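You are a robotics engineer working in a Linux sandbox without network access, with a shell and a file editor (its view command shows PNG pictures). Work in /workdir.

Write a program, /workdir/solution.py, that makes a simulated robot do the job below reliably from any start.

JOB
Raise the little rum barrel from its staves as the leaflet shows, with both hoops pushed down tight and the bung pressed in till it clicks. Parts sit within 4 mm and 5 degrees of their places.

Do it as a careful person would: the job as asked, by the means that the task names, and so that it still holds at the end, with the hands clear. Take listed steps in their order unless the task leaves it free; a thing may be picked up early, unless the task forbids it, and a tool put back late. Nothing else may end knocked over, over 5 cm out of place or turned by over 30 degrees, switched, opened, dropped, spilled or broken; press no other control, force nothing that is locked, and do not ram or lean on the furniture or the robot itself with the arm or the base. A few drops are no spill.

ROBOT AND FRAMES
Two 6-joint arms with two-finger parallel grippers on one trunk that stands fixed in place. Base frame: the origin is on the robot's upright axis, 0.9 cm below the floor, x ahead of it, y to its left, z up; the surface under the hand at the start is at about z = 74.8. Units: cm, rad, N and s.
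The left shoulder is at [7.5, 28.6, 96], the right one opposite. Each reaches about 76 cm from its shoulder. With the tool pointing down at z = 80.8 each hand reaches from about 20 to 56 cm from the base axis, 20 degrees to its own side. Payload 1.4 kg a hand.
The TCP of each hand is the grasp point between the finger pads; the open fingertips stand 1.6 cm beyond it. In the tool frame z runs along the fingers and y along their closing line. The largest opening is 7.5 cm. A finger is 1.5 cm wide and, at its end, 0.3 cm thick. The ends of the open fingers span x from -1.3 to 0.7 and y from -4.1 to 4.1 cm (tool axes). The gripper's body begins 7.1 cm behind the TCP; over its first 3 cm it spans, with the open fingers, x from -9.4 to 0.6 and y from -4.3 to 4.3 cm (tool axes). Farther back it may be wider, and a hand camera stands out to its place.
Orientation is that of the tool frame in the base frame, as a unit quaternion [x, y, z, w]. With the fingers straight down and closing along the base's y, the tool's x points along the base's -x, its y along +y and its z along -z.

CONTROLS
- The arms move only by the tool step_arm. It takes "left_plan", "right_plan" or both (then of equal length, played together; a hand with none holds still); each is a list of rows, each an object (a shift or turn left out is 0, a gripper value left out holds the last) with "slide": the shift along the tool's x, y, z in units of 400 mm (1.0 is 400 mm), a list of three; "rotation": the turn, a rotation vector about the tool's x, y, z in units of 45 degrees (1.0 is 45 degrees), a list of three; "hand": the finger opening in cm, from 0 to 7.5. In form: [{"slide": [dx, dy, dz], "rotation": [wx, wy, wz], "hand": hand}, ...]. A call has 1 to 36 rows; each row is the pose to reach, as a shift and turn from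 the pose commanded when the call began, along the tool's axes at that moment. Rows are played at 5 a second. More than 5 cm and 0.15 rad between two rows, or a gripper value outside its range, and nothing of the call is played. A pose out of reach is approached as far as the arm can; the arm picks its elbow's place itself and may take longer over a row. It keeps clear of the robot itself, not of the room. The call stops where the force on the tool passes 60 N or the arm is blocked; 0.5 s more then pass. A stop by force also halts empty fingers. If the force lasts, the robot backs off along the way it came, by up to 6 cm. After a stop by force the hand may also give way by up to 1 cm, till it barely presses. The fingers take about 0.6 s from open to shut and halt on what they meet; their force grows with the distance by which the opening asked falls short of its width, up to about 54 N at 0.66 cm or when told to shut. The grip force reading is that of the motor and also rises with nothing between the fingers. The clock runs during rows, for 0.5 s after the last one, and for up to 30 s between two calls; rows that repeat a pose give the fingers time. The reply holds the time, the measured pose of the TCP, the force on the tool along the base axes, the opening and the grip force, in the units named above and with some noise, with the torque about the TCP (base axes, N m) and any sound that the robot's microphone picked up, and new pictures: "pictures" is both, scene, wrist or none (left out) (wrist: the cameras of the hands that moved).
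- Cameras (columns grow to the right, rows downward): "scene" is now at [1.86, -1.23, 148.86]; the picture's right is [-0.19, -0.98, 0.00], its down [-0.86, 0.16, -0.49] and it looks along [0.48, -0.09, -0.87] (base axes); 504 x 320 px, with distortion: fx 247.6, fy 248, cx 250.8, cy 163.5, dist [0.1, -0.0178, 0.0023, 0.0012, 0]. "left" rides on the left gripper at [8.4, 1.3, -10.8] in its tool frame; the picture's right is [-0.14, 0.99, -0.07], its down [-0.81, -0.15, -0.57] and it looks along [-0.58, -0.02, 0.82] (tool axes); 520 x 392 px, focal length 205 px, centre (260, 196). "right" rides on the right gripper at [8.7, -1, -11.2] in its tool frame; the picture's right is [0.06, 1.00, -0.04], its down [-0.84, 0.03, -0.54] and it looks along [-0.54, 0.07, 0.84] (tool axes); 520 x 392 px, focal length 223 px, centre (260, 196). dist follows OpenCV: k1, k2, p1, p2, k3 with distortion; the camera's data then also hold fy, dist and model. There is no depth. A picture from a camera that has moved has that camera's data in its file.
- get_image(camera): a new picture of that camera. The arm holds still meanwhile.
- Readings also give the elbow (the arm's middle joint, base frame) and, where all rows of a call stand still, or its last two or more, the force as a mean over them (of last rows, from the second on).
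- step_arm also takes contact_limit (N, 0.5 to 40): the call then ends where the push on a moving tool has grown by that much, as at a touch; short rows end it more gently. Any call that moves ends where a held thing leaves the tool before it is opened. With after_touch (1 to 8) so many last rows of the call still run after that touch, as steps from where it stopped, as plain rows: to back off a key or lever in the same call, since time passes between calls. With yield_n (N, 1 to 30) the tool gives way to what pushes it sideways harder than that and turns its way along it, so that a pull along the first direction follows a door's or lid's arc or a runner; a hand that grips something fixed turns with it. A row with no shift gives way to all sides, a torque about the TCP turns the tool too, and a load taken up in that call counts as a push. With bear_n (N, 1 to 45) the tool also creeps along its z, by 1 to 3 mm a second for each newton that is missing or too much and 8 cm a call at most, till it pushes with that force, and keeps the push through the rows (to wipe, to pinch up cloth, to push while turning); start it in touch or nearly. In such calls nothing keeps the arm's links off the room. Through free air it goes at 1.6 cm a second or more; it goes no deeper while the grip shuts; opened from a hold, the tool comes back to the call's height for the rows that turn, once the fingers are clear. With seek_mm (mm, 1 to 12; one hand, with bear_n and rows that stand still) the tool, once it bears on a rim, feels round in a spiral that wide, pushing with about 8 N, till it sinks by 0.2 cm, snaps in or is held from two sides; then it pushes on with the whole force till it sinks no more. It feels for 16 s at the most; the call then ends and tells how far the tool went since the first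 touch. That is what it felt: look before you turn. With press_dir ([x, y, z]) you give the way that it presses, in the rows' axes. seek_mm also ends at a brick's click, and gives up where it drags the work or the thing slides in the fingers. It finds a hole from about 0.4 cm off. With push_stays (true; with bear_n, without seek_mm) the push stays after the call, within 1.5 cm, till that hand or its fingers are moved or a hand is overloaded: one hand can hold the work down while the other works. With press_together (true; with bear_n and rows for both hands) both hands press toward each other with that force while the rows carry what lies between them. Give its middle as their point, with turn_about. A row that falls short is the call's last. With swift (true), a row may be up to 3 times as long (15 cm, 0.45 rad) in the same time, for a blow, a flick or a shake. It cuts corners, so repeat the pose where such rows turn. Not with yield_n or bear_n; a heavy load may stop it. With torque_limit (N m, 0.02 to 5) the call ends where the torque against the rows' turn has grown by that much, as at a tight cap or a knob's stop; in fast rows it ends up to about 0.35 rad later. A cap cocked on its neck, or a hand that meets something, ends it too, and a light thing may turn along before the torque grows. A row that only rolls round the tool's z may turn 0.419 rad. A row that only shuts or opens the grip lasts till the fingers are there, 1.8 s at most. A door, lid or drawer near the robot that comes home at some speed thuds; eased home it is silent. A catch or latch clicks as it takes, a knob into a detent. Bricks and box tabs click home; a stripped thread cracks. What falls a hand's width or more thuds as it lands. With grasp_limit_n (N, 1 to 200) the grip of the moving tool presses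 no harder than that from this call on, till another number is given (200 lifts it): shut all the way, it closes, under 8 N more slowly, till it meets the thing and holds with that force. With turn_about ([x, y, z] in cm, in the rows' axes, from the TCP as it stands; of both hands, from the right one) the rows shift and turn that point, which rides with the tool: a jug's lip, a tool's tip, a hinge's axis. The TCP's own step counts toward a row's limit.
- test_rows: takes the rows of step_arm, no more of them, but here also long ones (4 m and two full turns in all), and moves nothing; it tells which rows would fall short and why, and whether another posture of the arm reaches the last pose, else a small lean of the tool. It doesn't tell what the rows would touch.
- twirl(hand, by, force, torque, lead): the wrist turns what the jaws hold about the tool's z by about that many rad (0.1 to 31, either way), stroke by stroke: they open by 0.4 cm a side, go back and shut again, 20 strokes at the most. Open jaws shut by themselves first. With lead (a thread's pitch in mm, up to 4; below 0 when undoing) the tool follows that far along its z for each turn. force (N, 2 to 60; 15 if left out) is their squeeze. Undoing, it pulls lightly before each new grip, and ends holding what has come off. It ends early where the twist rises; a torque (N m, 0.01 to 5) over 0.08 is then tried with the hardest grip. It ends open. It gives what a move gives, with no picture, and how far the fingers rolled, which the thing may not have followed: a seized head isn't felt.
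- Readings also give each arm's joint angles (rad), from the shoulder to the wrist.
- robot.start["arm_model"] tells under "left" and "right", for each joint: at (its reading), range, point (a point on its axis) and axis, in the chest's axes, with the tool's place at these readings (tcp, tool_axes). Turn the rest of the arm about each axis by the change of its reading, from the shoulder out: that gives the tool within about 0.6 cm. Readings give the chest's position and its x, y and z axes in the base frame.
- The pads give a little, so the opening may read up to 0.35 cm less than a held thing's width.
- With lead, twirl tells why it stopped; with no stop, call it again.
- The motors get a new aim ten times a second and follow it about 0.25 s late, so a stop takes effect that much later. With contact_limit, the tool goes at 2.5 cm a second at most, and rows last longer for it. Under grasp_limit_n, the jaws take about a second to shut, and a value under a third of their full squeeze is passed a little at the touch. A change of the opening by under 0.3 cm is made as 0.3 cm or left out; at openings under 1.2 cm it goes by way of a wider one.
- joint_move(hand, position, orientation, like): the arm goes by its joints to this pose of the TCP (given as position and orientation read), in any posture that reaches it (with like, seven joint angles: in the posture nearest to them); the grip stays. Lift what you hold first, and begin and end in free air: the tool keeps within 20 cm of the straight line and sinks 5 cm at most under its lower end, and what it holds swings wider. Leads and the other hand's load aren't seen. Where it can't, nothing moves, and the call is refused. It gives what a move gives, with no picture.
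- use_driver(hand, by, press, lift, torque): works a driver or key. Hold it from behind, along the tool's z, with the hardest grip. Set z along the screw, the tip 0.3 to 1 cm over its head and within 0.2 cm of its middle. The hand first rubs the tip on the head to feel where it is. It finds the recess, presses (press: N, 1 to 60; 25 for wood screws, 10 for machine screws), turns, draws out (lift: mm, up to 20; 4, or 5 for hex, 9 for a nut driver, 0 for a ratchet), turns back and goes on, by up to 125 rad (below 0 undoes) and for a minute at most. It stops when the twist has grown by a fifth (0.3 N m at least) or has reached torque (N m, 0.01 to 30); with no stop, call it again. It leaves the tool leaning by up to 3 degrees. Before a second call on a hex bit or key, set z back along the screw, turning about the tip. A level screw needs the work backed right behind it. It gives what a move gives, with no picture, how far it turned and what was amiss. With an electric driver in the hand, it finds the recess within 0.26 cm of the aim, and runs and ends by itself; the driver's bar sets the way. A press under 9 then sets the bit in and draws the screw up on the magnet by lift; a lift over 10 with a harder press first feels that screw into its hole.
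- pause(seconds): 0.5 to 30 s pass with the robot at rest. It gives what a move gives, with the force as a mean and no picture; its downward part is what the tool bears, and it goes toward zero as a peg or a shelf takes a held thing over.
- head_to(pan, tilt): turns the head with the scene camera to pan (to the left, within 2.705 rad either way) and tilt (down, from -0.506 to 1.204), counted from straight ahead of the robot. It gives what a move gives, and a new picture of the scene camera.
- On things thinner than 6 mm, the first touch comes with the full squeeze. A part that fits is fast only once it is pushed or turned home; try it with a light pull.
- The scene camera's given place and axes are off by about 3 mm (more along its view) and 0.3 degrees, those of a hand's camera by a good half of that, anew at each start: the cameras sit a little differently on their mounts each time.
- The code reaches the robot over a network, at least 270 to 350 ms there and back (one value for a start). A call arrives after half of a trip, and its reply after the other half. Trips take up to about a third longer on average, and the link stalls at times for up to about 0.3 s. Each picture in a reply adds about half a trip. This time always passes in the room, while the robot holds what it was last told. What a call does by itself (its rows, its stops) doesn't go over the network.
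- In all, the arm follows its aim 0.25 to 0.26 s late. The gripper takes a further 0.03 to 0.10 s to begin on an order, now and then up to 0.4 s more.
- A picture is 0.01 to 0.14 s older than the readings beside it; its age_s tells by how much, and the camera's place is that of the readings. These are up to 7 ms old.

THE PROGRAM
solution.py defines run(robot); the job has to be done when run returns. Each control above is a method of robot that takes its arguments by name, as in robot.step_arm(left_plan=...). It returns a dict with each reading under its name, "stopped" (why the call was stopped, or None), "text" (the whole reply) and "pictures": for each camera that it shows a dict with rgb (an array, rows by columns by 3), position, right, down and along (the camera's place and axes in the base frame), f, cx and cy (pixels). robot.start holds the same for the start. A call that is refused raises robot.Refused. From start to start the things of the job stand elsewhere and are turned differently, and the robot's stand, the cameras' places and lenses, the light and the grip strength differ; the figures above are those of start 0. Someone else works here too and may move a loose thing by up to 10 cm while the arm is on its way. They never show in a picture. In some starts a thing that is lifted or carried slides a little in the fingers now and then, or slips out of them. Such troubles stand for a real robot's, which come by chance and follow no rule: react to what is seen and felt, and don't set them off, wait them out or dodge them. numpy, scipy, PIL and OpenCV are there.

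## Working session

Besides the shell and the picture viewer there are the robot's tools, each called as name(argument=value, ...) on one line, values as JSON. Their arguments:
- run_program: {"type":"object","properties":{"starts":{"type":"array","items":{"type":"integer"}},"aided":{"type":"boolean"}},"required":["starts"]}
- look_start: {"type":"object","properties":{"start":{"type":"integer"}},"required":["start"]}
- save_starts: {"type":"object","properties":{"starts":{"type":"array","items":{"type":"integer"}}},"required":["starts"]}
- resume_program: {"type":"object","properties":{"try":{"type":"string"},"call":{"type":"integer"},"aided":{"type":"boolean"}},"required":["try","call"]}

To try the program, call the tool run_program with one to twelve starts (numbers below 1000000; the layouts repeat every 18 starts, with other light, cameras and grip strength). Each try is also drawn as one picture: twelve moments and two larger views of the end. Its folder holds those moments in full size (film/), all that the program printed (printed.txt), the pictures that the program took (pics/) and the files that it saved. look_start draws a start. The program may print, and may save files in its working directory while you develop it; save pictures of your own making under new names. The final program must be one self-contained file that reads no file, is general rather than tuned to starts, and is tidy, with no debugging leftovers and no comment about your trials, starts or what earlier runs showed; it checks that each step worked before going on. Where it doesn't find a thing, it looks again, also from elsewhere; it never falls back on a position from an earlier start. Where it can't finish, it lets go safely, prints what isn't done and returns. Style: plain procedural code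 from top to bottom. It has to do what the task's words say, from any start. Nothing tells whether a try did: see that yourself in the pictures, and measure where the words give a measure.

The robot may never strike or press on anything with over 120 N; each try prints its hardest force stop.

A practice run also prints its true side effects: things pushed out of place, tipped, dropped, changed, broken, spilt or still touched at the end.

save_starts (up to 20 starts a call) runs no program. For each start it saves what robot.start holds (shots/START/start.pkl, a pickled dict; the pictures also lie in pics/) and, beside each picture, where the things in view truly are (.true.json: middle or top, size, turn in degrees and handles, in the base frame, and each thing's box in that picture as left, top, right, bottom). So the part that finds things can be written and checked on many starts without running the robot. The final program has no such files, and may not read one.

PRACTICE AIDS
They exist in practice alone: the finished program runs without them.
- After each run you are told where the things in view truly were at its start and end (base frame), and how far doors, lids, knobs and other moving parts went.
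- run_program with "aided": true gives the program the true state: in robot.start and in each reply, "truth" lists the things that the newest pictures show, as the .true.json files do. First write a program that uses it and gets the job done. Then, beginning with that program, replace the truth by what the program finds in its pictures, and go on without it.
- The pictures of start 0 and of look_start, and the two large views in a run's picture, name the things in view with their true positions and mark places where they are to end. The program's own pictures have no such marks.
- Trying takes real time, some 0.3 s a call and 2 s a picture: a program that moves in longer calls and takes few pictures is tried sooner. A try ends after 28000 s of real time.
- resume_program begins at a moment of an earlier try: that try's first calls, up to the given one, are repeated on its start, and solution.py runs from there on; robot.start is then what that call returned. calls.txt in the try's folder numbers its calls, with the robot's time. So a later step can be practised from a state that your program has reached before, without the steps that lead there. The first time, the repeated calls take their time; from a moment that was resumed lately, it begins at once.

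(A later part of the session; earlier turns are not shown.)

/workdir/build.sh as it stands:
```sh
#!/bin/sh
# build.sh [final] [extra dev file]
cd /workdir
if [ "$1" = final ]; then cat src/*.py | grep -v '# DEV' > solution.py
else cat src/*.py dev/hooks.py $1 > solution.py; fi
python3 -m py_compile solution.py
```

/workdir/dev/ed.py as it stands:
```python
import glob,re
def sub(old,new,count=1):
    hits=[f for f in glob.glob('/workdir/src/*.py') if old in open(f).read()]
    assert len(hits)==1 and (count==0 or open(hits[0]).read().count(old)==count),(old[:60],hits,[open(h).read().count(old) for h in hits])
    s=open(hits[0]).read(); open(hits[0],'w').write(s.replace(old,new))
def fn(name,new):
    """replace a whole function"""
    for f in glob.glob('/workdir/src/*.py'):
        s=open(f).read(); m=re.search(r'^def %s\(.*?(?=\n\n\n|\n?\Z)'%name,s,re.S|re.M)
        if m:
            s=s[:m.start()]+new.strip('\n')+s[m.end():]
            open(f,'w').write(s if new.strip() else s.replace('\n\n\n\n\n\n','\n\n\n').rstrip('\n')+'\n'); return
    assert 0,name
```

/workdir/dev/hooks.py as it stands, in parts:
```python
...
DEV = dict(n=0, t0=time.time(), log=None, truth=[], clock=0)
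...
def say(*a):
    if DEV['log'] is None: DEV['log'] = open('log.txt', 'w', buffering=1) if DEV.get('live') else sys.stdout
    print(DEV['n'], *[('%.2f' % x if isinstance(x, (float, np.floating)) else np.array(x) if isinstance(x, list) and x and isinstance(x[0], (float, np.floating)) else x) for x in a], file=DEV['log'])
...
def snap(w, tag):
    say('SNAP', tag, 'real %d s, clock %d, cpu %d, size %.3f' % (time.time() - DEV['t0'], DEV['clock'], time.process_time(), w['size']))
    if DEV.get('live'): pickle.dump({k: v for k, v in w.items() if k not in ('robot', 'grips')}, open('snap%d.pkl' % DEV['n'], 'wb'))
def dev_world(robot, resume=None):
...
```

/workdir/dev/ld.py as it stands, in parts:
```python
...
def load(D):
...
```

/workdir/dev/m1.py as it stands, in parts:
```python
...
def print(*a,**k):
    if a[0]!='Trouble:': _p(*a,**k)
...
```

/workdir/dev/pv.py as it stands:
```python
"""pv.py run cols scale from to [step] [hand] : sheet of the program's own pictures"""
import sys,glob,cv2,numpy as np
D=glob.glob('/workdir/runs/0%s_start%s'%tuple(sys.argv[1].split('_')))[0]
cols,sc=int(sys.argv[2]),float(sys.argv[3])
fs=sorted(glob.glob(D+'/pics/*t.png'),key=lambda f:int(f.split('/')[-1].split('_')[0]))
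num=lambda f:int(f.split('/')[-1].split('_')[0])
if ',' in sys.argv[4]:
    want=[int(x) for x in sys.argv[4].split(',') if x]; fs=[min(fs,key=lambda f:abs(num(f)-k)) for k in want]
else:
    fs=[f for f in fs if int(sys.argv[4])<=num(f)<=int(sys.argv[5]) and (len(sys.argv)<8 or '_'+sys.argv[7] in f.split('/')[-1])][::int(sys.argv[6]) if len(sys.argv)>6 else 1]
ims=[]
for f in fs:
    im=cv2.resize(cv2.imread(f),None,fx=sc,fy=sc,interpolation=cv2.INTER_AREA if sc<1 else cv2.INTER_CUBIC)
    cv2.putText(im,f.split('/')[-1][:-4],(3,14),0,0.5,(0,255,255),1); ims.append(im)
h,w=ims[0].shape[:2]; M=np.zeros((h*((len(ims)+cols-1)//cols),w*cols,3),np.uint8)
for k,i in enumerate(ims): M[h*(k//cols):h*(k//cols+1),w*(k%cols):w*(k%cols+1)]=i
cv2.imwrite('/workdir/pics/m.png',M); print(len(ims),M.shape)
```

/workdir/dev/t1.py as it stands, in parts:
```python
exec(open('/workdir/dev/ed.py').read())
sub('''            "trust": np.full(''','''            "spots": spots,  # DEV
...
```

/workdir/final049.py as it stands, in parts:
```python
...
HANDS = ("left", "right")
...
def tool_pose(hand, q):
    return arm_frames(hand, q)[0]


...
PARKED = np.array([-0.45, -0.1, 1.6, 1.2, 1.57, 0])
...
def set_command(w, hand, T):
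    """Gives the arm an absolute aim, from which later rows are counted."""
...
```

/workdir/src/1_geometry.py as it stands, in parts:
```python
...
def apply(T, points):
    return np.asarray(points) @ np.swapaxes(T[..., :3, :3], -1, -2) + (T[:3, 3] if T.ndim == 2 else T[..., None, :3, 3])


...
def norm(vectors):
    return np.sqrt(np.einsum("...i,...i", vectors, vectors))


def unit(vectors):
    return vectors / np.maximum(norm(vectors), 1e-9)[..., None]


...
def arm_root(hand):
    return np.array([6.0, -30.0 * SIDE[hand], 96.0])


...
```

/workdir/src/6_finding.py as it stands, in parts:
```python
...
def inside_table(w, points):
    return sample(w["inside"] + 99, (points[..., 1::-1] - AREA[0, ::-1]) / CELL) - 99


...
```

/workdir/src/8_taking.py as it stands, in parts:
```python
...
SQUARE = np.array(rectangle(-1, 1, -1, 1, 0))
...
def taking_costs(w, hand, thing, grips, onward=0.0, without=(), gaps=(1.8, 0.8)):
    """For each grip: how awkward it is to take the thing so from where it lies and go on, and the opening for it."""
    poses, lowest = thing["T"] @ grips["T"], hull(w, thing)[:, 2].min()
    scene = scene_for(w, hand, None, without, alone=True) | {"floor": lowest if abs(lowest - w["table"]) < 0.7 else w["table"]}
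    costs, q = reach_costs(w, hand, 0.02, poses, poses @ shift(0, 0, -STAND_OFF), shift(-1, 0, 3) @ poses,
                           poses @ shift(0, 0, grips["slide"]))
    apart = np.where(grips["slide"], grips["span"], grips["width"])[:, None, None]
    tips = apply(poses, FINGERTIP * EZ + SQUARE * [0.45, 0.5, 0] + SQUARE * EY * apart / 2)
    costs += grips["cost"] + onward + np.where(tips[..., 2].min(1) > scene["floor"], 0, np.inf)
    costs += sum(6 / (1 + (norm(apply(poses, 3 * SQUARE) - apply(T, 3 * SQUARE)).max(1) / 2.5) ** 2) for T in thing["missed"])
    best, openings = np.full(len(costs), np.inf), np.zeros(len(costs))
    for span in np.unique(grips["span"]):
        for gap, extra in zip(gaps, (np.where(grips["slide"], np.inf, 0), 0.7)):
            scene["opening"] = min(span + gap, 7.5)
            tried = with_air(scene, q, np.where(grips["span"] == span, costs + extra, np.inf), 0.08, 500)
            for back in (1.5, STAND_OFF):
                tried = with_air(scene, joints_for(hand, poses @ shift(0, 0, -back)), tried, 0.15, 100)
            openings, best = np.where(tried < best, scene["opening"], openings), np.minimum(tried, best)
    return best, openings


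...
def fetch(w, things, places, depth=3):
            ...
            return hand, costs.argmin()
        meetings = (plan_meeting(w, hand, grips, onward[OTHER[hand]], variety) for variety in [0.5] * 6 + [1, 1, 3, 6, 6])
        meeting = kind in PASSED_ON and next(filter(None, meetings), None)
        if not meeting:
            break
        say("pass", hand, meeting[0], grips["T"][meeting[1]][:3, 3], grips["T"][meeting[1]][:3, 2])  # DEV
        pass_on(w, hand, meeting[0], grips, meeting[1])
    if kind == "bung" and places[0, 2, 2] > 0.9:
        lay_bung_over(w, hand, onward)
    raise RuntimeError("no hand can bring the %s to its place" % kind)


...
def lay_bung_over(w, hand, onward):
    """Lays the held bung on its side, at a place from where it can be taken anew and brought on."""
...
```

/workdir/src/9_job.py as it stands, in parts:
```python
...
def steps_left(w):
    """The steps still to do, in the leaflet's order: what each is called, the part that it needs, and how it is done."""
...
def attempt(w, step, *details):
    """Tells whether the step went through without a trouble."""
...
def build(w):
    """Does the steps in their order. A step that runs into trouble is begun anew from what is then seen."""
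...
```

View /workdir/pics/m.png

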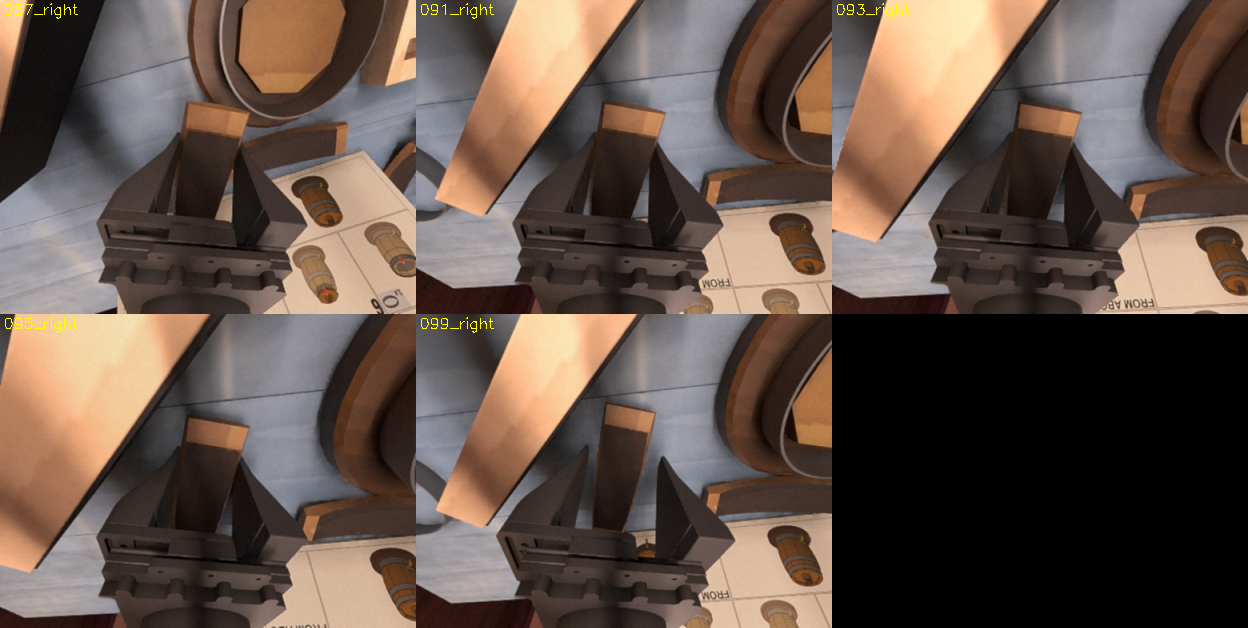

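```bash
cd /workdir && head -5 dev/lk.py; python dev/lk.py 052_start113 2 1 87 91 2>&1 | tail -2; grep -h "take .* stave" runs/04[3478]_start*/log.txt | grep -E " (6\.00|7\.40|7\.00)$" | wc -l; for f in runs/04[3478]_start*/log.txt; do grep -E "take .* stave|missed its grip|slipped" $f | awk -v f=$(echo $f | cut -d/ -f2) '/take/ {if (p) print f, p, "ok"; p=""; if ($NF=="6.00"||$NF=="7.40") p=$0; next} p {print f, p, "MISS"; p=""} END {if (p) print f, p, "ok"}'; done | sed 's/costs \[[^]]*\]//' | cut -c1-170
```

```text
# lk.py run cols scale call[l|r][:x0,y0,x1,y1] ...
exec(open('/workdir/dev/ld.py').read())
def load_look(D,n):
    d=pickle.load(open(f'{D}/looks/{n}.pkl','rb')); w=dict(d,dice=np.random.default_rng(0),dbg=[]); w['doubt']=w['doubt'].astype(float); V=[]; w['inside']=d['inside'].astype(np.float32) if 'inside' in d else pickle.load(open(glob.glob(D+'/snap*')[0],'rb'))['inside']
    for v in d['views']:
                           ~~~~~~~~~~~~~~~~~~~~~~~~~~~~~~~~~~~~~~~~~~~~~~~~~~~~~~~~~~~~~~~~~~~~~~~~~~~~~~~~~~~~~~~~^^^
IndexError: list index out of range
66
044_start72 180 take oak stave [62.15 -9.41 75.57] right  grip [-3.27  2.46 -6.77] [ 0.52 -0.85 -0.1 ] 6.00 ok
044_start72 195 take oak stave [62.12 -9.39 75.55] right  grip [-3.45  2.    6.24] [ 0.64 -0.76  0.1 ] 6.00 ok
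044_start72 747 take oak stave [67.25  3.06 75.51] left  grip [-3.05 -2.42 -6.53] [ 0.51  0.83 -0.25] 6.00 ok
044_start72 1022 take oak stave [ 58.81 -15.28  75.58] right  grip [-3.37  1.92 -6.53] [ 0.62 -0.74 -0.25] 6.00 ok
044_start74 876 take oak stave [69.17  3.72 74.67] right  grip [-3.22 -2.82 -6.22] [ 0.38  0.89 -0.25] 6.00 ok
044_start76 914 take oak stave [58.33 32.83 74.15] left  grip [-3.48  0.9   7.64] [ 0.33 -0.56 -0.76] 7.40 ok
044_start76 992 take oak stave [ 54.29 -16.22  74.13] right  grip [-3.12 -1.68 -5.96] [ 0.64  0.76 -0.1 ] 6.00 ok
044_start76 1244 take oak stave [ 48.58 -14.5   74.12] right  grip [-3.37  2.65 -5.72] [ 0.38 -0.89 -0.25] 6.00 ok
044_start76 1321 take oak stave [46.95 36.97 74.15] left  grip [-3.25  1.95 -7.02] [ 0.43 -0.7   0.56] 6.00 ok
044_start78 782 take oak stave [61.41 39.79 75.5 ] left  grip [-3.22 -2.32 -6.24] [ 0.51  0.83 -0.25] 6.00 ok
044_start79 647 take oak stave [ 65.71 -23.15  75.18] right  grip [-3.06 -1.98 -5.31] [ 0.43  0.7  -0.56] 6.00 ok
044_start79 727 take oak stave [ 65.37 -24.59  75.23] right  grip [-2.74 -1.75 -4.86] [ 0.62  0.74 -0.25] 6.00 ok
044_start79 788 take oak stave [ 65.86 -28.75  75.27] right  grip [-2.68 -1.81  4.62] [0.64 0.76 0.1 ] 6.00 ok
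044_start79 856 take oak stave [67.91  7.55 75.28] left  grip [-3.14 -1.75 -5.66] [0.62 0.74 0.25] 6.00 ok
044_start79 996 take oak stave [61.24 14.46 75.26] left  grip [-2.99  2.72 -6.06] [ 0.39 -0.92 -0.1 ] 6.00 ok
044_start79 1009 take oak stave [69.41  8.01 75.22] left  grip [-3.   -2.21 -6.06] [ 0.52  0.85 -0.1 ] 6.00 ok
044_start80 54 take oak stave [62.71  0.03 74.99] left  grip [-3.11  1.7  -6.69] [ 0.62 -0.74  0.25] 6.00 ok
044_start80 119 take oak stave [69.59 16.1  74.97] left  grip [-3.39  2.2  -5.9 ] [ 0.51 -0.83 -0.25] 6.00 ok
044_start80 172 take oak stave [62.77  0.14 74.95] left  grip [-3.07  2.34 -4.75] [ 0.51 -0.83  0.25] 6.00 ok
044_start80 321 take oak stave [60.78  6.62 74.97] left  grip [-3.22  1.74  5.42] [ 0.62 -0.74  0.25] 6.00 ok
044_start83 79 take oak stave [61.45 16.13 74.7 ] left  grip [-3.98  0.4   8.14] [ 0.39 -0.25 -0.89] 7.40 ok
044_start83 144 take oak stave [60.52  4.31 74.68] right  grip [-3.45 -0.16 -7.19] [0.62 0.1  0.78] 7.40 ok
044_start83 755 take oak stave [63.95 -9.46 74.7 ] right  grip [-2.95 -1.78 -6.27] [ 0.64  0.76 -0.1 ] 6.00 ok
044_start84 103 take tap stave [67.07 13.29 76.41] left  grip [ 2.11 -2.47  0.16] [-0.48  0.87 -0.1 ] 6.00 ok
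044_start84 755 take oak stave [60.23  0.5  75.3 ] right  grip [-3.25 -1.95 -5.22] [ 0.43  0.7  -0.56] 6.00 ok
044_start84 838 take oak stave [63.92  2.59 75.3 ] right  grip [-3.16 -1.99  4.75] [0.43 0.7  0.56] 6.00 ok
044_start84 898 take oak stave [63.67  4.32 75.26] right  grip [-2.99 -2.69 -5.96] [ 0.39  0.92 -0.1 ] 6.00 ok
044_start85 609 take oak stave [ 62.64 -37.7   73.66] right  grip [-2.92  1.72 -6.75] [ 0.62 -0.74  0.25] 6.00 ok
044_start85 720 take oak stave [64.04  5.38 73.72] left  grip [-3.29  2.77  6.26] [ 0.38 -0.89 -0.25] 6.00 ok
044_start86 601 take oak stave [ 64.06 -29.41  76.39] right  grip [-2.86 -3.02 -6.3 ] [0.38 0.89 0.25] 6.00 ok
044_start86 704 take oak stave [ 61.3  -31.21  75.19] right  grip [-3.63 -0.4   8.88] [ 0.39  0.25 -0.89] 7.40 ok
044_start86 769 take oak stave [65.99 23.9  75.3 ] left  grip [-2.56  2.11  4.69] [ 0.62 -0.74 -0.25] 6.00 ok
044_start86 786 take oak stave [66.1  23.95 75.07] left  grip [-2.56  2.11  3.89] [ 0.62 -0.74  0.25] 6.00 ok
044_start86 859 take oak stave [71.63 23.71 75.15] left  grip [-2.92  3.13 -4.67] [ 0.39 -0.92 -0.1 ] 6.00 ok
044_start89 971 take oak stave [63.72  9.81 74.7 ] left  grip [-4.03  0.4   8.88] [ 0.39 -0.25 -0.89] 7.40 ok
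048_start109 87 take oak stave [60.04  7.42 75.02] left  grip [-3.62 -0.4   7.5 ] [ 0.63  0.25 -0.73] 7.40 ok
048_start109 691 take oak stave [ 44.87 -28.91  74.97] right  grip [-3.06 -2.43 -7.01] [0.52 0.85 0.1 ] 6.00 ok
048_start109 772 take oak stave [43.35 43.97 75.04] left  grip [-3.26 -2.94 -6.69] [ 0.39  0.92 -0.1 ] 6.00 ok
048_start110 827 take oak stave [69.08  3.71 74.65] right  grip [-3.21 -2.8  -6.14] [ 0.37  0.88 -0.3 ] 6.00 ok
048_start111 742 take oak stave [61.37 17.23 76.74] left  grip [ 1.61 -2.6  -2.15] [-0.48  0.87  0.1 ] 6.00 ok
048_start111 897 take oak stave [64.18 17.4  75.35] left  grip [-4.03 -0.9  -8.1 ] [0.3  0.56 0.77] 7.40 ok
048_start112 38 take oak stave [60.74  5.11 74.23] left  grip [-3.3  -2.22  5.81] [ 0.52  0.85 -0.1 ] 6.00 ok
048_start112 129 take tap stave [27.05 27.52 75.64] left  grip [ 1.6  -2.47  1.72] [-0.48  0.87  0.1 ] 6.00 ok
048_start112 791 take oak stave [64.32 -9.22 74.28] right  grip [-3.96 -0.4   7.77] [ 0.39  0.25 -0.89] 7.40 ok
048_start113 195 take oak stave [56.88 -6.71 75.07] left  grip [-3.62  0.4   8.66] [ 0.39 -0.25 -0.89] 7.40 ok
048_start113 653 take oak stave [56.42 21.59 75.02] left  grip [-3.44  0.9   7.86] [ 0.44 -0.56 -0.7 ] 7.40 ok
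048_start113 719 take oak stave [71.22 13.66 74.94] left  grip [-3.81  0.16 -8.79] [ 0.36 -0.1   0.93] 7.40 ok
048_start114 61 take oak stave [45.51 -9.54 75.44] right  grip [-2.94  2.4   5.98] [ 0.52 -0.85  0.1 ] 6.00 ok
048_start114 728 take oak stave [61.04 15.67 75.5 ] left  grip [-3.01  2.31 -6.17] [ 0.5  -0.81 -0.3 ] 6.00 ok
048_start115 453 take oak stave [61.93 14.21 75.11] left  grip [-2.99  2.71 -6.35] [ 0.39 -0.92  0.1 ] 6.00 ok
048_start115 810 take oak stave [ 65.58 -23.14  75.13] right  grip [-3.3  -2.75  5.56] [0.39 0.92 0.1 ] 6.00 ok
048_start116 681 take oak stave [69.41 15.34 75.24] left  grip [-3.49  0.9   7.82] [ 0.33 -0.56 -0.76] 7.40 ok
048_start116 762 take oak stave [69.51 13.46 75.27] left  grip [-3.41  2.23 -6.11] [ 0.52 -0.85 -0.1 ] 6.00 ok
048_start116 851 take oak stave [67.84  3.52 75.26] left  grip [-3.37  2.18 -6.74] [ 0.5  -0.81  0.3 ] 6.00 ok
048_start119 407 take oak stave [64.02 -9.58 74.72] left  grip [-3.22 -2.8  -6.61] [0.39 0.92 0.1 ] 6.00 ok
048_start119 492 take oak stave [ 53.88 -34.25  74.74] right  grip [-3.42  0.4  -7.18] [ 0.6  -0.25  0.76] 7.40 ok
048_start119 795 take oak stave [61.62 16.01 74.77] left  grip [-3.98  0.4   8.17] [ 0.39 -0.25 -0.89] 7.40 ok
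048_start120 106 take tap stave [66.94 13.38 76.36] left  grip [ 2.11 -2.47  0.16] [-0.48  0.87 -0.1 ] 6.00 ok
048_start120 638 take oak stave [59.48 -0.03 75.33] right  grip [-3.09 -2.73  5.49] [0.39 0.92 0.1 ] 6.00 ok
048_start120 745 take oak stave [ 63.02 -14.23  75.27] right  grip [-2.99  2.18 -6.28] [ 0.52 -0.85  0.1 ] 6.00 ok
048_start120 817 take oak stave [ 63.02 -14.16  75.28] right  grip [-3.82 -0.16 -6.74] [0.62 0.1  0.78] 7.40 ok
048_start122 684 take oak stave [ 64.15 -30.91  76.38] right  grip [-2.85 -2.98 -6.33] [0.37 0.88 0.3 ] 6.00 ok
048_start122 779 take oak stave [ 61.07 -31.82  75.14] right  grip [-3.63 -0.4   8.82] [ 0.39  0.25 -0.89] 7.40 ok
048_start122 849 take oak stave [65.89 23.76 75.13] left  grip [-3.2   2.63  4.1 ] [ 0.52 -0.85  0.1 ] 6.00 ok
048_start122 1059 take oak stave [66.81 15.94 75.12] left  grip [-3.28  2.53 -5.7 ] [ 0.52 -0.85 -0.1 ] 6.00 ok
048_start123 333 take oak stave [58.5   0.59 75.01] right  grip [-3.62  0.4  -7.14] [ 0.6  -0.25  0.76] 7.40 ok
```

View /workdir/pics/m.png

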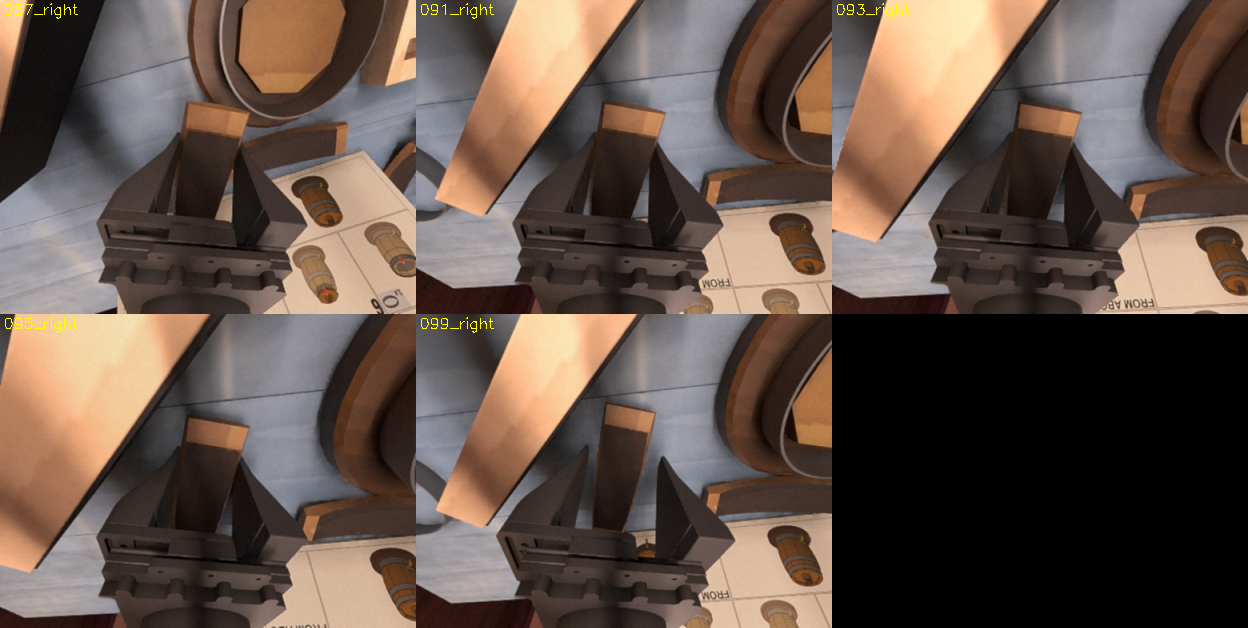

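```bash
cd /workdir && python - <<'EOF'
exec(open('/workdir/dev/ed.py').read())
sub('''    costs += sum(6 / (1 + (norm(apply(poses, 3 * SQUARE)''','''    pushed_off = inside_table(w, thing["T"][:3, 3] + 6 * unit(poses[:, :3, 2] * [1, 1, 0])) < 1
    costs += np.where(pushed_off & (grips["slide"] > 0), np.inf, 0)
    costs += sum(6 / (1 + (norm(apply(poses, 3 * SQUARE)''')
EOF
grep -n "def unit" -A2 src/1_geometry.py; cat > /tmp/t.py <<'EOF'
exec(open('/workdir/dev/ld.py').read())
import re
out=[]
for f in sorted(glob.glob('/workdir/runs/04[48]_start*/log.txt'))+['/workdir/runs/052_start113/log.txt']:
    w=pickle.load(open(glob.glob(f[:-7]+'snap*')[0],'rb'))
    for l in open(f):
        m=re.search(r'take \w+ stave \[([^]]*)\] (\w+).* (6.00|7.40)$',l)
        if m:
            p=np.array(m[1].split(),float); d=unit((p-arm_root(m[2]))*[1,1,0])
            out.append((float(inside_table(w,(p+6*d)[None])[0]),float(inside_table(w,p[None])[0]),f.split('/')[3],p[:2].round()))
for o in sorted(out,key=lambda o:o[0])[:5]+out[-1:]: print(o)
EOF
python /tmp/t.py; awk '$1>=1455 && $1<=1560 {printf "%s:%s:%s ", $1, int($2), substr($4,1,1)}' runs/049_start126/calls.txt
```

```text
70:def unit(vectors):
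71-    return vectors / np.maximum(norm(vectors), 1e-9)[..., None]
72-
(9.953125, 15.78125, '048_start113', array([71., 14.]))
(10.828125, 7.296875, '052_start113', array([ 22., -12.]))
(11.921875, 13.34375, '048_start109', array([43., 44.]))
(16.07715606689453, 10.246849060058594, '048_start112', array([27., 28.]))
(18.703125, 24.484375, '048_start120', array([ 63., -14.]))
(10.828125, 7.296875, '052_start113', array([ 22., -12.]))
1455:2561:j 1456:2561:g 1457:2566:s 1458:2567:j 1459:2583:s 1460:2584:j 1461:2585:g 1462:2586:s 1463:2587:j 1464:2588:g 1465:2588:g 1466:2590:s 1467:2590:g 1468:2591:g 1469:2592:s 1470:2593:g 1471:2593:g 1472:2594:s 1473:2595:g 1474:2595:g 1475:2597:s 1476:2600:s 1477:2600:g 1478:2609:s 1479:2614:s 1480:2615:j 1481:2615:g 1482:2616:g 1483:2625:s 1484:2629:s 1485:2630:j 1486:2639:s 1487:2640:s 1488:2641:j 1489:2649:s 1490:2651:s 1491:2652:j 1492:2653:g 1493:2653:g 1494:2654:g 1495:2654:g 1496:2658:s 1497:2658:g 1498:2658:g 1499:2660:s 1500:2660:g 1501:2661:g 1502:2662:s 1503:2663:g 1504:2663:g 1505:2665:s 1506:2665:g 1507:2665:g 1508:2667:s 1509:2667:g 1510:2667:g 1511:2669:s 1512:2669:g 1513:2670:g 1514:2671:s 1515:2671:g 1516:2672:g 1517:2674:s 1518:2674:g 1519:2675:g 1520:2681:s 1521:2681:g 1522:2682:g 1523:2688:s 1524:2689:g 1525:2689:g 1526:2695:s 1527:2696:g 1528:2696:g 1529:2704:s 1530:2706:s 1531:2707:j 1532:2708:j 1533:2710:s 1534:2716:s 1535:2717:j 1536:2722:s 1537:2723:j 1538:2723:g 1539:2728:s 1540:2729:j 1541:2729:g 1542:2736:s 1543:2737:j 1544:2738:g 1545:2743:s 1546:2745:j 1547:2745:g 1548:2752:s 1549:2753:j 1550:2753:g 1551:2757:s 1552:2758:j 1553:2758:g 1554:2762:s 1555:2763:j 1556:2763:g 1557:2767:s 1558:2768:j 1559:2780:s 1560:2781:j 
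```

```bash
cd /workdir && python - <<'EOF'
exec(open('/workdir/dev/ed.py').read())
sub('thing["T"][:3, 3] + 6 * unit(poses[:, :3, 2] * [1, 1, 0])) < 1','thing["T"][:3, 3] + 10 * unit(poses[:, :3, 2] * [1, 1, 0])) < 3')
EOF
cp /tmp/b49_126.pkl dev/b126.pkl; cat > dev/r5.py <<'EOF'
def run(robot):
    fresh = dev_world(robot); DEV['bench'] = True
    try:
        w, _ = pickle.load(open('/workdir/dev/b126.pkl', 'rb'))
        w.update(robot=fresh['robot'], grips={}, dbg=[], clicked=False)
        for hand in HANDS:
            w['arms'][hand].update({k: fresh['arms'][hand][k] for k in ('command', 'read', 'opening')}, adrift=True)
            set_command(w, hand, tool_pose(hand, PARKED))
        build(w)
        say('LEFT', [s[0] for s in steps_left(w)])
        for hand in HANDS: attempt(w, withdraw, hand)
        snap(w, 'end')
    except Exception:
        say(traceback.format_exc())
MOST_TROUBLES = 5
_nw = new_world
def new_world(robot):
    if not robot.start.get('pictures') or any(h not in robot.start['pictures'] for h in HANDS):
        robot.start['pictures'] = {h: robot.get_image(camera=h)['pictures'][h] for h in HANDS}
    return _nw(robot)
EOF
./build.sh dev/r5.py
```

```text
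(no output)
```

resume_program(try="049_start126", call=1458, aided=true)

```text
start 126: the program ran to its end; ended at 2982 s after 206 calls; force stops 0; side effects: none; picture: runs/053_start126/film.png
truly, at the start (base frame, cm): barrel foot middle [49.0, -12.5, 77.5], turned -20.0 degrees; tap stave middle [34.0, 2.0, 76.5], turned -156.0 degrees; oak stave middle [65.7, -0.1, 76.0], turned -51.0 degrees; oak stave middle [51.8, 5.1, 79.3], turned -9.0 degrees; oak stave middle [67.4, 15.6, 76.0], turned -107.0 degrees; oak stave middle [29.1, -19.1, 76.0], turned -52.0 degrees; oak stave middle [44.9, -30.8, 84.0], turned -103.0 degrees; oak stave middle [47.4, -49.4, 77.1], turned 54.0 degrees; oak stave middle [61.9, -11.0, 76.5], turned -133.0 degrees; wide hoop middle [42.7, 26.5, 75.7], turned -96.0 degrees; small hoop middle [49.1, -51.7, 75.6], turned 148.0 degrees; barrel head middle [32.7, -9.1, 76.0], turned -89.0 degrees; barrel bung middle [26.5, -44.4, 76.3], turned 42.0 degrees; bung block middle [30.2, -34.7, 75.9], turned -143.0 degrees; stave block middle [48.5, -31.6, 76.5], turned -102.0 degrees; stave block middle [49.0, 4.5, 76.5], turned -100.0 degrees
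truly, at the end (base frame, cm): barrel foot middle [39.5, -10.5, 77.5], turned -72.0 degrees; tap stave middle [32.3, -12.9, 85.7], turned -72.0 degrees; oak stave middle [37.8, -5.1, 85.7], turned -162.0 degrees; oak stave middle [37.0, -15.7, 85.7], turned -27.0 degrees; oak stave middle [34.5, -7.9, 85.7], turned -117.0 degrees; oak stave middle [42.2, -5.4, 85.7], turned 153.0 degrees; oak stave middle [44.7, -13.1, 85.7], turned 63.0 degrees; oak stave middle [45.0, -8.7, 85.7], turned 108.0 degrees; oak stave middle [41.4, -16.0, 85.7], turned 18.0 degrees; wide hoop middle [39.6, -10.6, 89.6], turned -68.0 degrees; small hoop middle [39.6, -10.6, 93.3], turned -165.0 degrees; barrel head middle [39.6, -10.5, 93.6], turned -27.0 degrees; barrel bung middle [39.6, -10.5, 95.0], turned -41.0 degrees; bung block middle [30.2, -34.6, 75.9], turned -143.0 degrees; stave block middle [48.5, -31.6, 76.5], turned -102.0 degrees
Trouble: no hand can bring the bung to its place
```

```bash
cd /workdir; grep -v "  \. \|look \|steer" runs/053_start126/log.txt | cut -c1-170 | tail -62
```

```text
4 SNAP step bung real 2850 s, clock 2570, cpu 1, size 1.065
59   study
59 stock foot:81 leaf:0 stav:87 stav:90 head:83 tap :60 oak :44 oak :57 oak :56 oak :57 oak :65 oak :71 oak :69 bung:96 wide:84 smal:76 bung:89
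59   off seat bung -15.49 [-38.17   0.43] [-1.08  0.04] 0.90
59 placing [1.37 1.22]
59 take bung [ 19.95 -42.83  78.02] right costs [ inf 27.1] grip [0.39 0.05 0.98] [-0.58 -0.08  0.81] 4.49
71   inspect 63 0.60 0.60 [-0.02 -0.03 -0.    0.06  0.01  0.01]
71   study
76   inspect 61 0.61 0.61 [ 0.04  0.   -0.03 -0.   -0.01  0.12]
76   study
76 SNAP held real 3001 s, clock 2735, cpu 13, size 1.066
76 lay over [3.44 3.46 3.46 3.49 3.49]
76 placing [1.37 1.73]
76 SNAP held real 3004 s, clock 2735, cpu 16, size 1.066
76 set down bung [34.23 17.1  77.05]
94 TROUBLE no hand can bring the bung to its place 5 ['attempt', 'fit_bung', 'insert_bung', 'bring', 'fetch']
94 SNAP step bung real 3083 s, clock 2804, cpu 18, size 1.066
94   off seat bung -17.02 [20.66 18.69] [55.11  5.96] 0.64
94 placing [1.37 1.22]
94 take bung [33.66 17.21 76.66] left costs [ 9.1 27.3] grip [0.93 0.12 2.6 ] [-0.88 -0.12 -0.45] 4.76
102   inspect 1 0.90 0.90 [ 0.2  -0.06  0.04  0.03 -0.01 -0.28]
117   inspect 1 0.88 0.88 [-0.02  0.    0.    0.02 -0.02  0.15]
117   study
117 SNAP held real 3132 s, clock 2856, cpu 26, size 1.067
123   study
123 SNAP over real 3165 s, clock 2871, cpu 26, size 1.067
147   off seat bung 1.20 [ 0.05 -0.11] [0.01 0.32] 0.63
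147   off seat bung 1.20 [ 0.05 -0.11] [0.01 0.32] 0.63
147 SNAP bung in real 3231 s, clock 2889, cpu 28, size 1.067
150   off seat bung 1.11 [0.04 0.01] [0.26 0.17] 0.66
153   off seat bung 0.55 [0.1  0.03] [-0.66 -0.47] 0.48
156   off seat bung 0.94 [ 0.07 -0.14] [-0.31  0.35] 0.48
158   inspect 27 0.47 0.53 [-0.03 -0.04  0.01  0.02  0.04 -0.45]
158 SNAP bung stands real 3265 s, clock 2900, cpu 29, size 1.067
158 drive [(np.float64(inf), 'left', np.int64(0)), (np.float64(0.7128617487650948), 'right', np.int64(184))] [ 0.15  0.09 -0.98]
185 TRUE [0.  0.  1.9] 0 [ 39.6 -10.5  93.6] 0
187 TRUE [0.  0.  1.9] 0 [ 39.6 -10.5  93.6] 0
189 TRUE [0.  0.  1.9] 0 [ 39.6 -10.5  93.6] 0
191 TRUE [0.  0.  1.9] 0 [ 39.6 -10.5  93.6] 0
193 TRUE [0.  0.  1.8] 1 [ 39.6 -10.5  93.6] 0
195 TRUE [0.  0.  1.8] 1 [ 39.6 -10.5  93.6] 0
197 TRUE [0.  0.  1.3] 0 [ 39.6 -10.5  93.6] 0
200   off seat bung -0.41 [-0.07 -0.15] [ 1.   -0.17] 0.52
202   inspect 12 0.75 0.78 [ 0.05 -0.04  0.01  0.11  0.2   0.53]
202   off seat bung 0.11 [ 0.05 -0.18] [-1.89  0.48] 0.79
202   off seat bung 0.11 [ 0.05 -0.18] [-1.89  0.48] 0.79
202   off seat bung 0.11 [ 0.05 -0.18] [-1.89  0.48] 0.79
202   off seat bung 0.11 [ 0.05 -0.18] [-1.89  0.48] 0.79
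202 LEFT []
206 SNAP end real 3397 s, clock 2981, cpu 32, size 1.067
```

```bash
cd /workdir && python - <<'EOF'
exec(open('/workdir/dev/ed.py').read())
sub('''        lay_bung_over(w, hand, onward)
''','''        lay_bung_over(w, hand, onward)
        raise RuntimeError("the bung had to be laid on its side first")
''')
EOF
grep -v "look \|steer\|study\|placing" runs/044_start82/log.txt | awk '/TROUBLE/{c++} c<3' | tail -32 | cut -c1-175; awk '$1>=38 && $1<=150 {printf "%s:%s:%s ", $1, int($2), substr($4,1,1)}' runs/049_start128/calls.txt; python dev/pv.py 49_128 3 0.8 40 58
```

```text
108      . r [ 32.03 -47.92 105.51] op 0.00 F [2 0 2] e [ 3  4 -7  4 -7  4]
111      . r [29.7  -6.32 99.05] op 0.00 F [-2 -2 -1] e [-3  4  8 -3 -7 -7]
114      . r [ 52.62 -15.66  95.08] op 0.00 F [-8 -1 -3] e [ 0 -1 -1  3 -2  6]
117      . r [48.65 -5.95 95.51] op 0.00 F [ 1  0 -1] e [ 0  5  6  7  3 -4]
120      . r [ 32.89 -42.94 106.53] op 0.00 F [1 0 0] e [-1  3 -8 -1 -4  0]
121 stock foot:LOST leaf:0 stav:96 stav:89 head:95 tap :91 oak :83 oak :94 oak :93 oak :88 oak :87 oak :93 oak :60 bung:89 wide:78 smal:86 bung:93
121 TROUBLE no foot was found 3 ['attempt', 'recover', 'look_around']
121 SNAP step foot real 412 s, clock 264, cpu 81, size 0.997
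122      . l [ 35.65  30.12 100.78] op 0.00 F [2 2 1] e [-4 -1 -1  2  0 -8]
125      . l [26.77 36.57 96.75] op 0.00 F [-3 -1 -2] e [3 3 0 5 6 3]
128      . l [40.11  9.31 97.18] op 0.00 F [-2  1  0] e [ 0 12 -1  7  0  9]
131      . l [ 52.17   8.14 101.34] op 0.00 F [-6  3 -3] e [ 0  1 -2  2 -2  4]
134      . l [44.35 38.35 98.3 ] op 0.00 F [ 6 -1  1] e [3 1 7 1 0 1]
137      . l [ 47.09  45.85 101.71] op 0.00 F [2 1 0] e [ 3 -2  8 -6  3 -3]
140      . l [ 33.8   49.35 106.84] op 0.00 F [2 0 2] e [ 1  1 -5  5  0 -3]
143      . l [32.2  -3.19 99.94] op 0.00 F [ 1 -1  3] e [ 2  6 -5 13 -2 -1]
146      . l [48.7  -3.95 95.37] op 0.00 F [-6  1 -1] e [  26 -143  217 -149   70  429]
147      . l [50.62 -5.01 95.09] op 0.00 F [-1  0  0] e [ -1 -10  11  -4  -1   3]
150      . l [50.45  0.36 99.41] op 0.00 F [ 5 -2  2] e [ 3 -1  9 -8  2  1]
153      . l [ 32.56  42.8  106.31] op 0.00 F [5 2 2] e [ 3 -6  8  0  5  1]
155      . r [ 35.27 -29.55 101.21] op 0.00 F [ 3 -3  2] e [-2  0 -1  1  3 -5]
158      . r [ 25.73 -36.63  96.64] op 0.00 F [0 0 0] e [1 6 1 2 4 3]
161      . r [ 41.05  -9.88 104.02] op 0.00 F [-1 -4 -2] e [ 0  3  3 -7  1  5]
164      . r [ 53.29  -9.58 102.43] op 0.00 F [-6 -3 -3] e [ 3  0  2 -1  2  0]
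167      . r [ 46.21 -37.17 102.45] op 0.00 F [4 0 2] e [ 2  2  0  4 -1 -3]
170      . r [ 47.2  -45.82 101.54] op 0.00 F [ 3 -1  1] e [-1  3 -6  8 -4  1]
173      . r [ 35.98 -50.16 106.93] op 0.00 F [ 2 -1  1] e [ 2 -1 -6  8  6 -7]
176      . r [29.71 -6.19 99.25] op 0.00 F [ 0 -1  1] e [ 0  5  2 -1 -4  1]
179      . r [ 52.56 -15.75  95.1 ] op 0.00 F [-7 -2 -2] e [ 1 -5  6  1  2  6]
182      . r [48.54 -5.87 95.62] op 0.00 F [6 3 2] e [ 2  3  7  9  2 -1]
185      . r [ 32.78 -42.87 106.39] op 0.00 F [3 0 2] e [ 0  0  0 -1 -3  1]
186 stock foot:LOST leaf:0 stav:94 stav:90 head:96 tap :91 oak :87 oak :94 oak :94 oak :89 oak :88 oak :95 oak :60 bung:90 wide:80 smal:85 bung:93
38:41:g 39:79:s 40:80:j 41:80:g 42:82:s 43:83:g 44:84:s 45:84:g 46:86:s 47:86:g 48:88:s 49:88:g 50:90:s 51:92:s 52:93:g 53:102:s 54:108:s 55:109:j 56:109:g 57:111:s 58:112:g 59:113:s 60:113:g 61:115:s 62:117:s 63:117:g 64:123:s 65:124:j 66:138:s 67:140:s 68:141:j 69:142:g 70:144:s 71:144:g 72:146:s 73:146:g 74:148:s 75:150:s 76:152:s 77:160:s 78:162:j 79:166:s 80:167:j 81:167:g 82:172:s 83:173:j 84:174:g 85:181:s 86:182:j 87:182:g 88:188:s 89:189:j 90:189:g 91:196:s 92:197:j 93:197:g 94:201:s 95:202:j 96:202:g 97:206:s 98:207:j 99:208:g 100:216:s 101:217:j 102:217:g 103:224:s 104:225:j 105:225:g 106:232:s 107:233:j 108:233:g 109:241:s 110:242:j 111:246:s 112:247:j 113:248:g 114:252:s 115:253:j 116:254:g 117:261:s 118:262:j 119:263:g 120:268:s 121:269:j 122:270:g 123:276:s 124:277:j 125:278:g 126:281:s 127:282:j 128:283:g 129:287:s 130:288:j 131:288:g 132:297:s 133:298:s 134:299:j 135:299:g 136:308:s 137:310:s 138:311:j 139:312:g 140:315:s 141:316:j 142:316:g 143:325:s 144:326:s 145:327:j 146:358:s 147:359:j 148:360:g 149:364:s 150:366:j 8 (942, 1248, 3)
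```

View /workdir/pics/m.png

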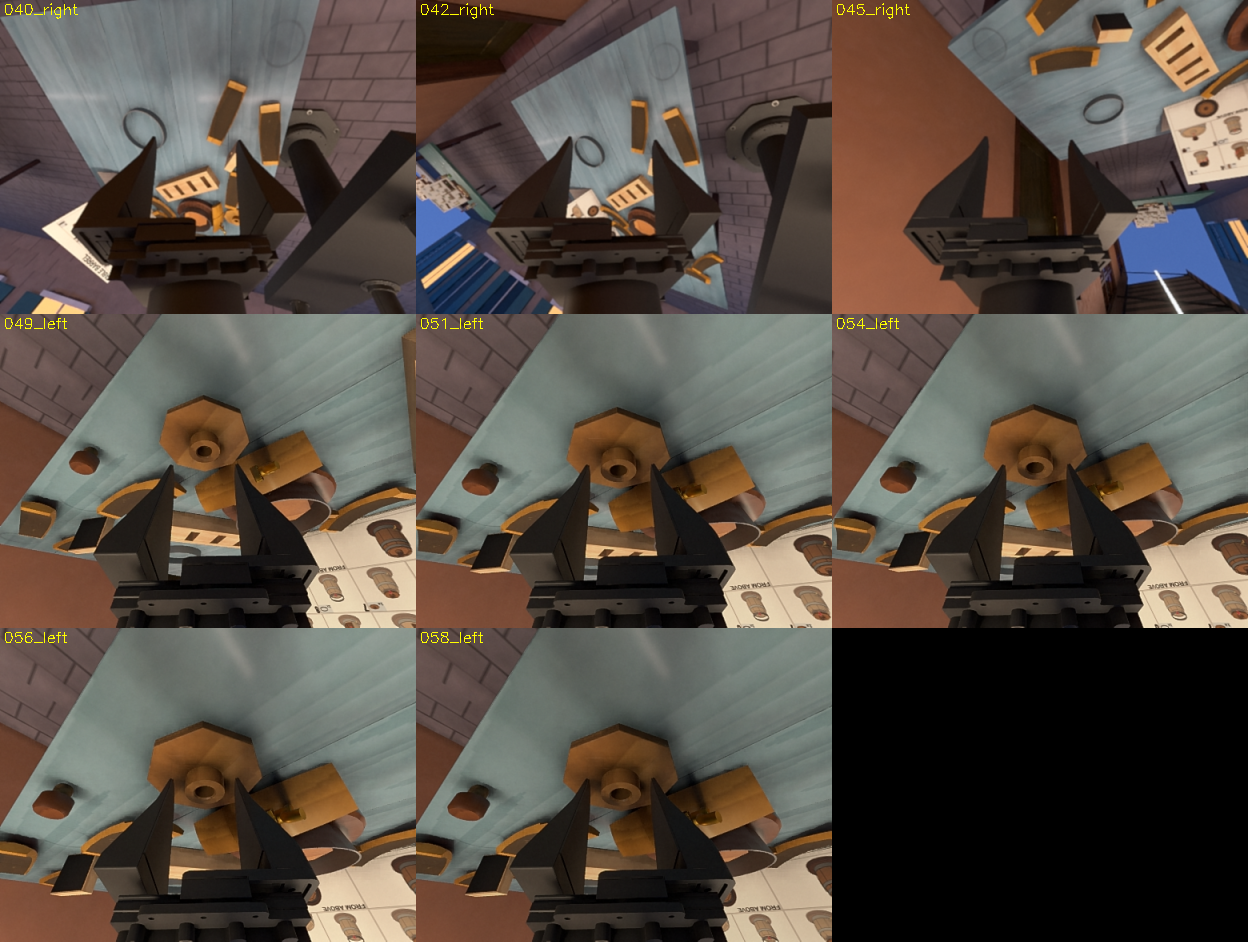

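```bash
cd /workdir && python dev/pv.py 49_128 3 0.8 78 100; awk '$1<62' runs/044_start82/log.txt | grep -v "study\|placing" | tail -24 | cut -c1-150
```

```text
4 (628, 1248, 3)
39      . r [ 46.87 -19.24  83.7 ] op 2.06 F [-1  0  1] e [-2  4 -4  7  0  0]
41     look r foot 89/311 stav 76/79 stav 85/88 oak  86/55 wide 65/79
42      . r [ 47.95 -18.57  81.11] op 2.06 F [-6 -1  0] e [  1   3 -10   9  -1   1]
43     look r foot 87/281 stav 79/70 stav 93/70 oak  91/52 wide 65/52
43   steer right miss 0.12 [-0.06  0.1  -0.04] [-0.01  0.14  0.01] [0. 0. 0.]
44      . r [ 48.6  -18.26  79.29] op 2.06 F [-6 -1  1] e [ 1 -2 -1 -2  1 -3]
45     look r foot 85/259 stav 79/64 stav 93/58 oak  88/41 wide 60/32
45   steer right miss 0.20 [-0.15  0.11 -0.08] [-0.11 -0.4  -0.23] [-0.01 -0.01 -0.01]
46      . r [ 48.49 -18.28  79.3 ] op 2.06 F [ 2 -1  1] e [ 0 -4  0  2  3  2]
47     look r foot 86/256 stav 79/61 stav 93/58 oak  91/40 wide 63/34
47   steer right miss 0.11 [-0.03  0.07 -0.08] [ 0.  -0.1 -0.1] [-0.01 -0.01 -0.01]
48      . r [ 48.42 -18.26  79.28] op 0.29 F [ 0 -1  1] e [-1 -3 -1  6  2  9]
49      . r [ 45.29 -15.64  79.72] op 0.29 F [-3 -1 -3] e [ -1 -11   2   2  -8   2]
50      . r [ 45.56 -15.63  79.59] op 0.29 F [-1 -2 -2] e [-1 -9 -1 -5 -4  4]
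51     look r *foot 86/257 stav 87/61 tap  90/23 oak  87/33 stav 79/67
51   steer right miss 0.59 [ 0.17 -0.24  0.41] [-0.64 -0.53  0.35] [-0.13 -0.06 -0.2 ]
52      . r [ 45.6  -15.36  79.66] op 1.78 F [0 0 0] e [ -1  -7  -5  -5 -23   2]
53      . r [ 44.39 -16.49  82.49] op 1.78 F [ 0  1 -2] e [ -1   6  10   8 -11  -4]
54     look r foot 30/292 stav 86/72 head 85/25 tap  92/56 oak  88/39
55      . r [ 32.71 -43.04 106.35] op 1.78 F [-1  1 -2] e [  3  11 -11   9  12  -3]
56 TROUBLE the foot is not where it was thought to be 5 ['attempt', 'ready_foot', 'place_foot', 'slide_foot', 'confirm']
56 SNAP step foot real 266 s, clock 105, cpu 54, size 0.997
57      . l [ 35.56  28.35 101.52] op 0.00 F [ 0  1 -1] e [ -4 -11  15 -10   4 -14]
60      . l [28.1  37.04 94.34] op 0.00 F [-2 -1 -1] e [-1  7 -2  2  1  5]
```

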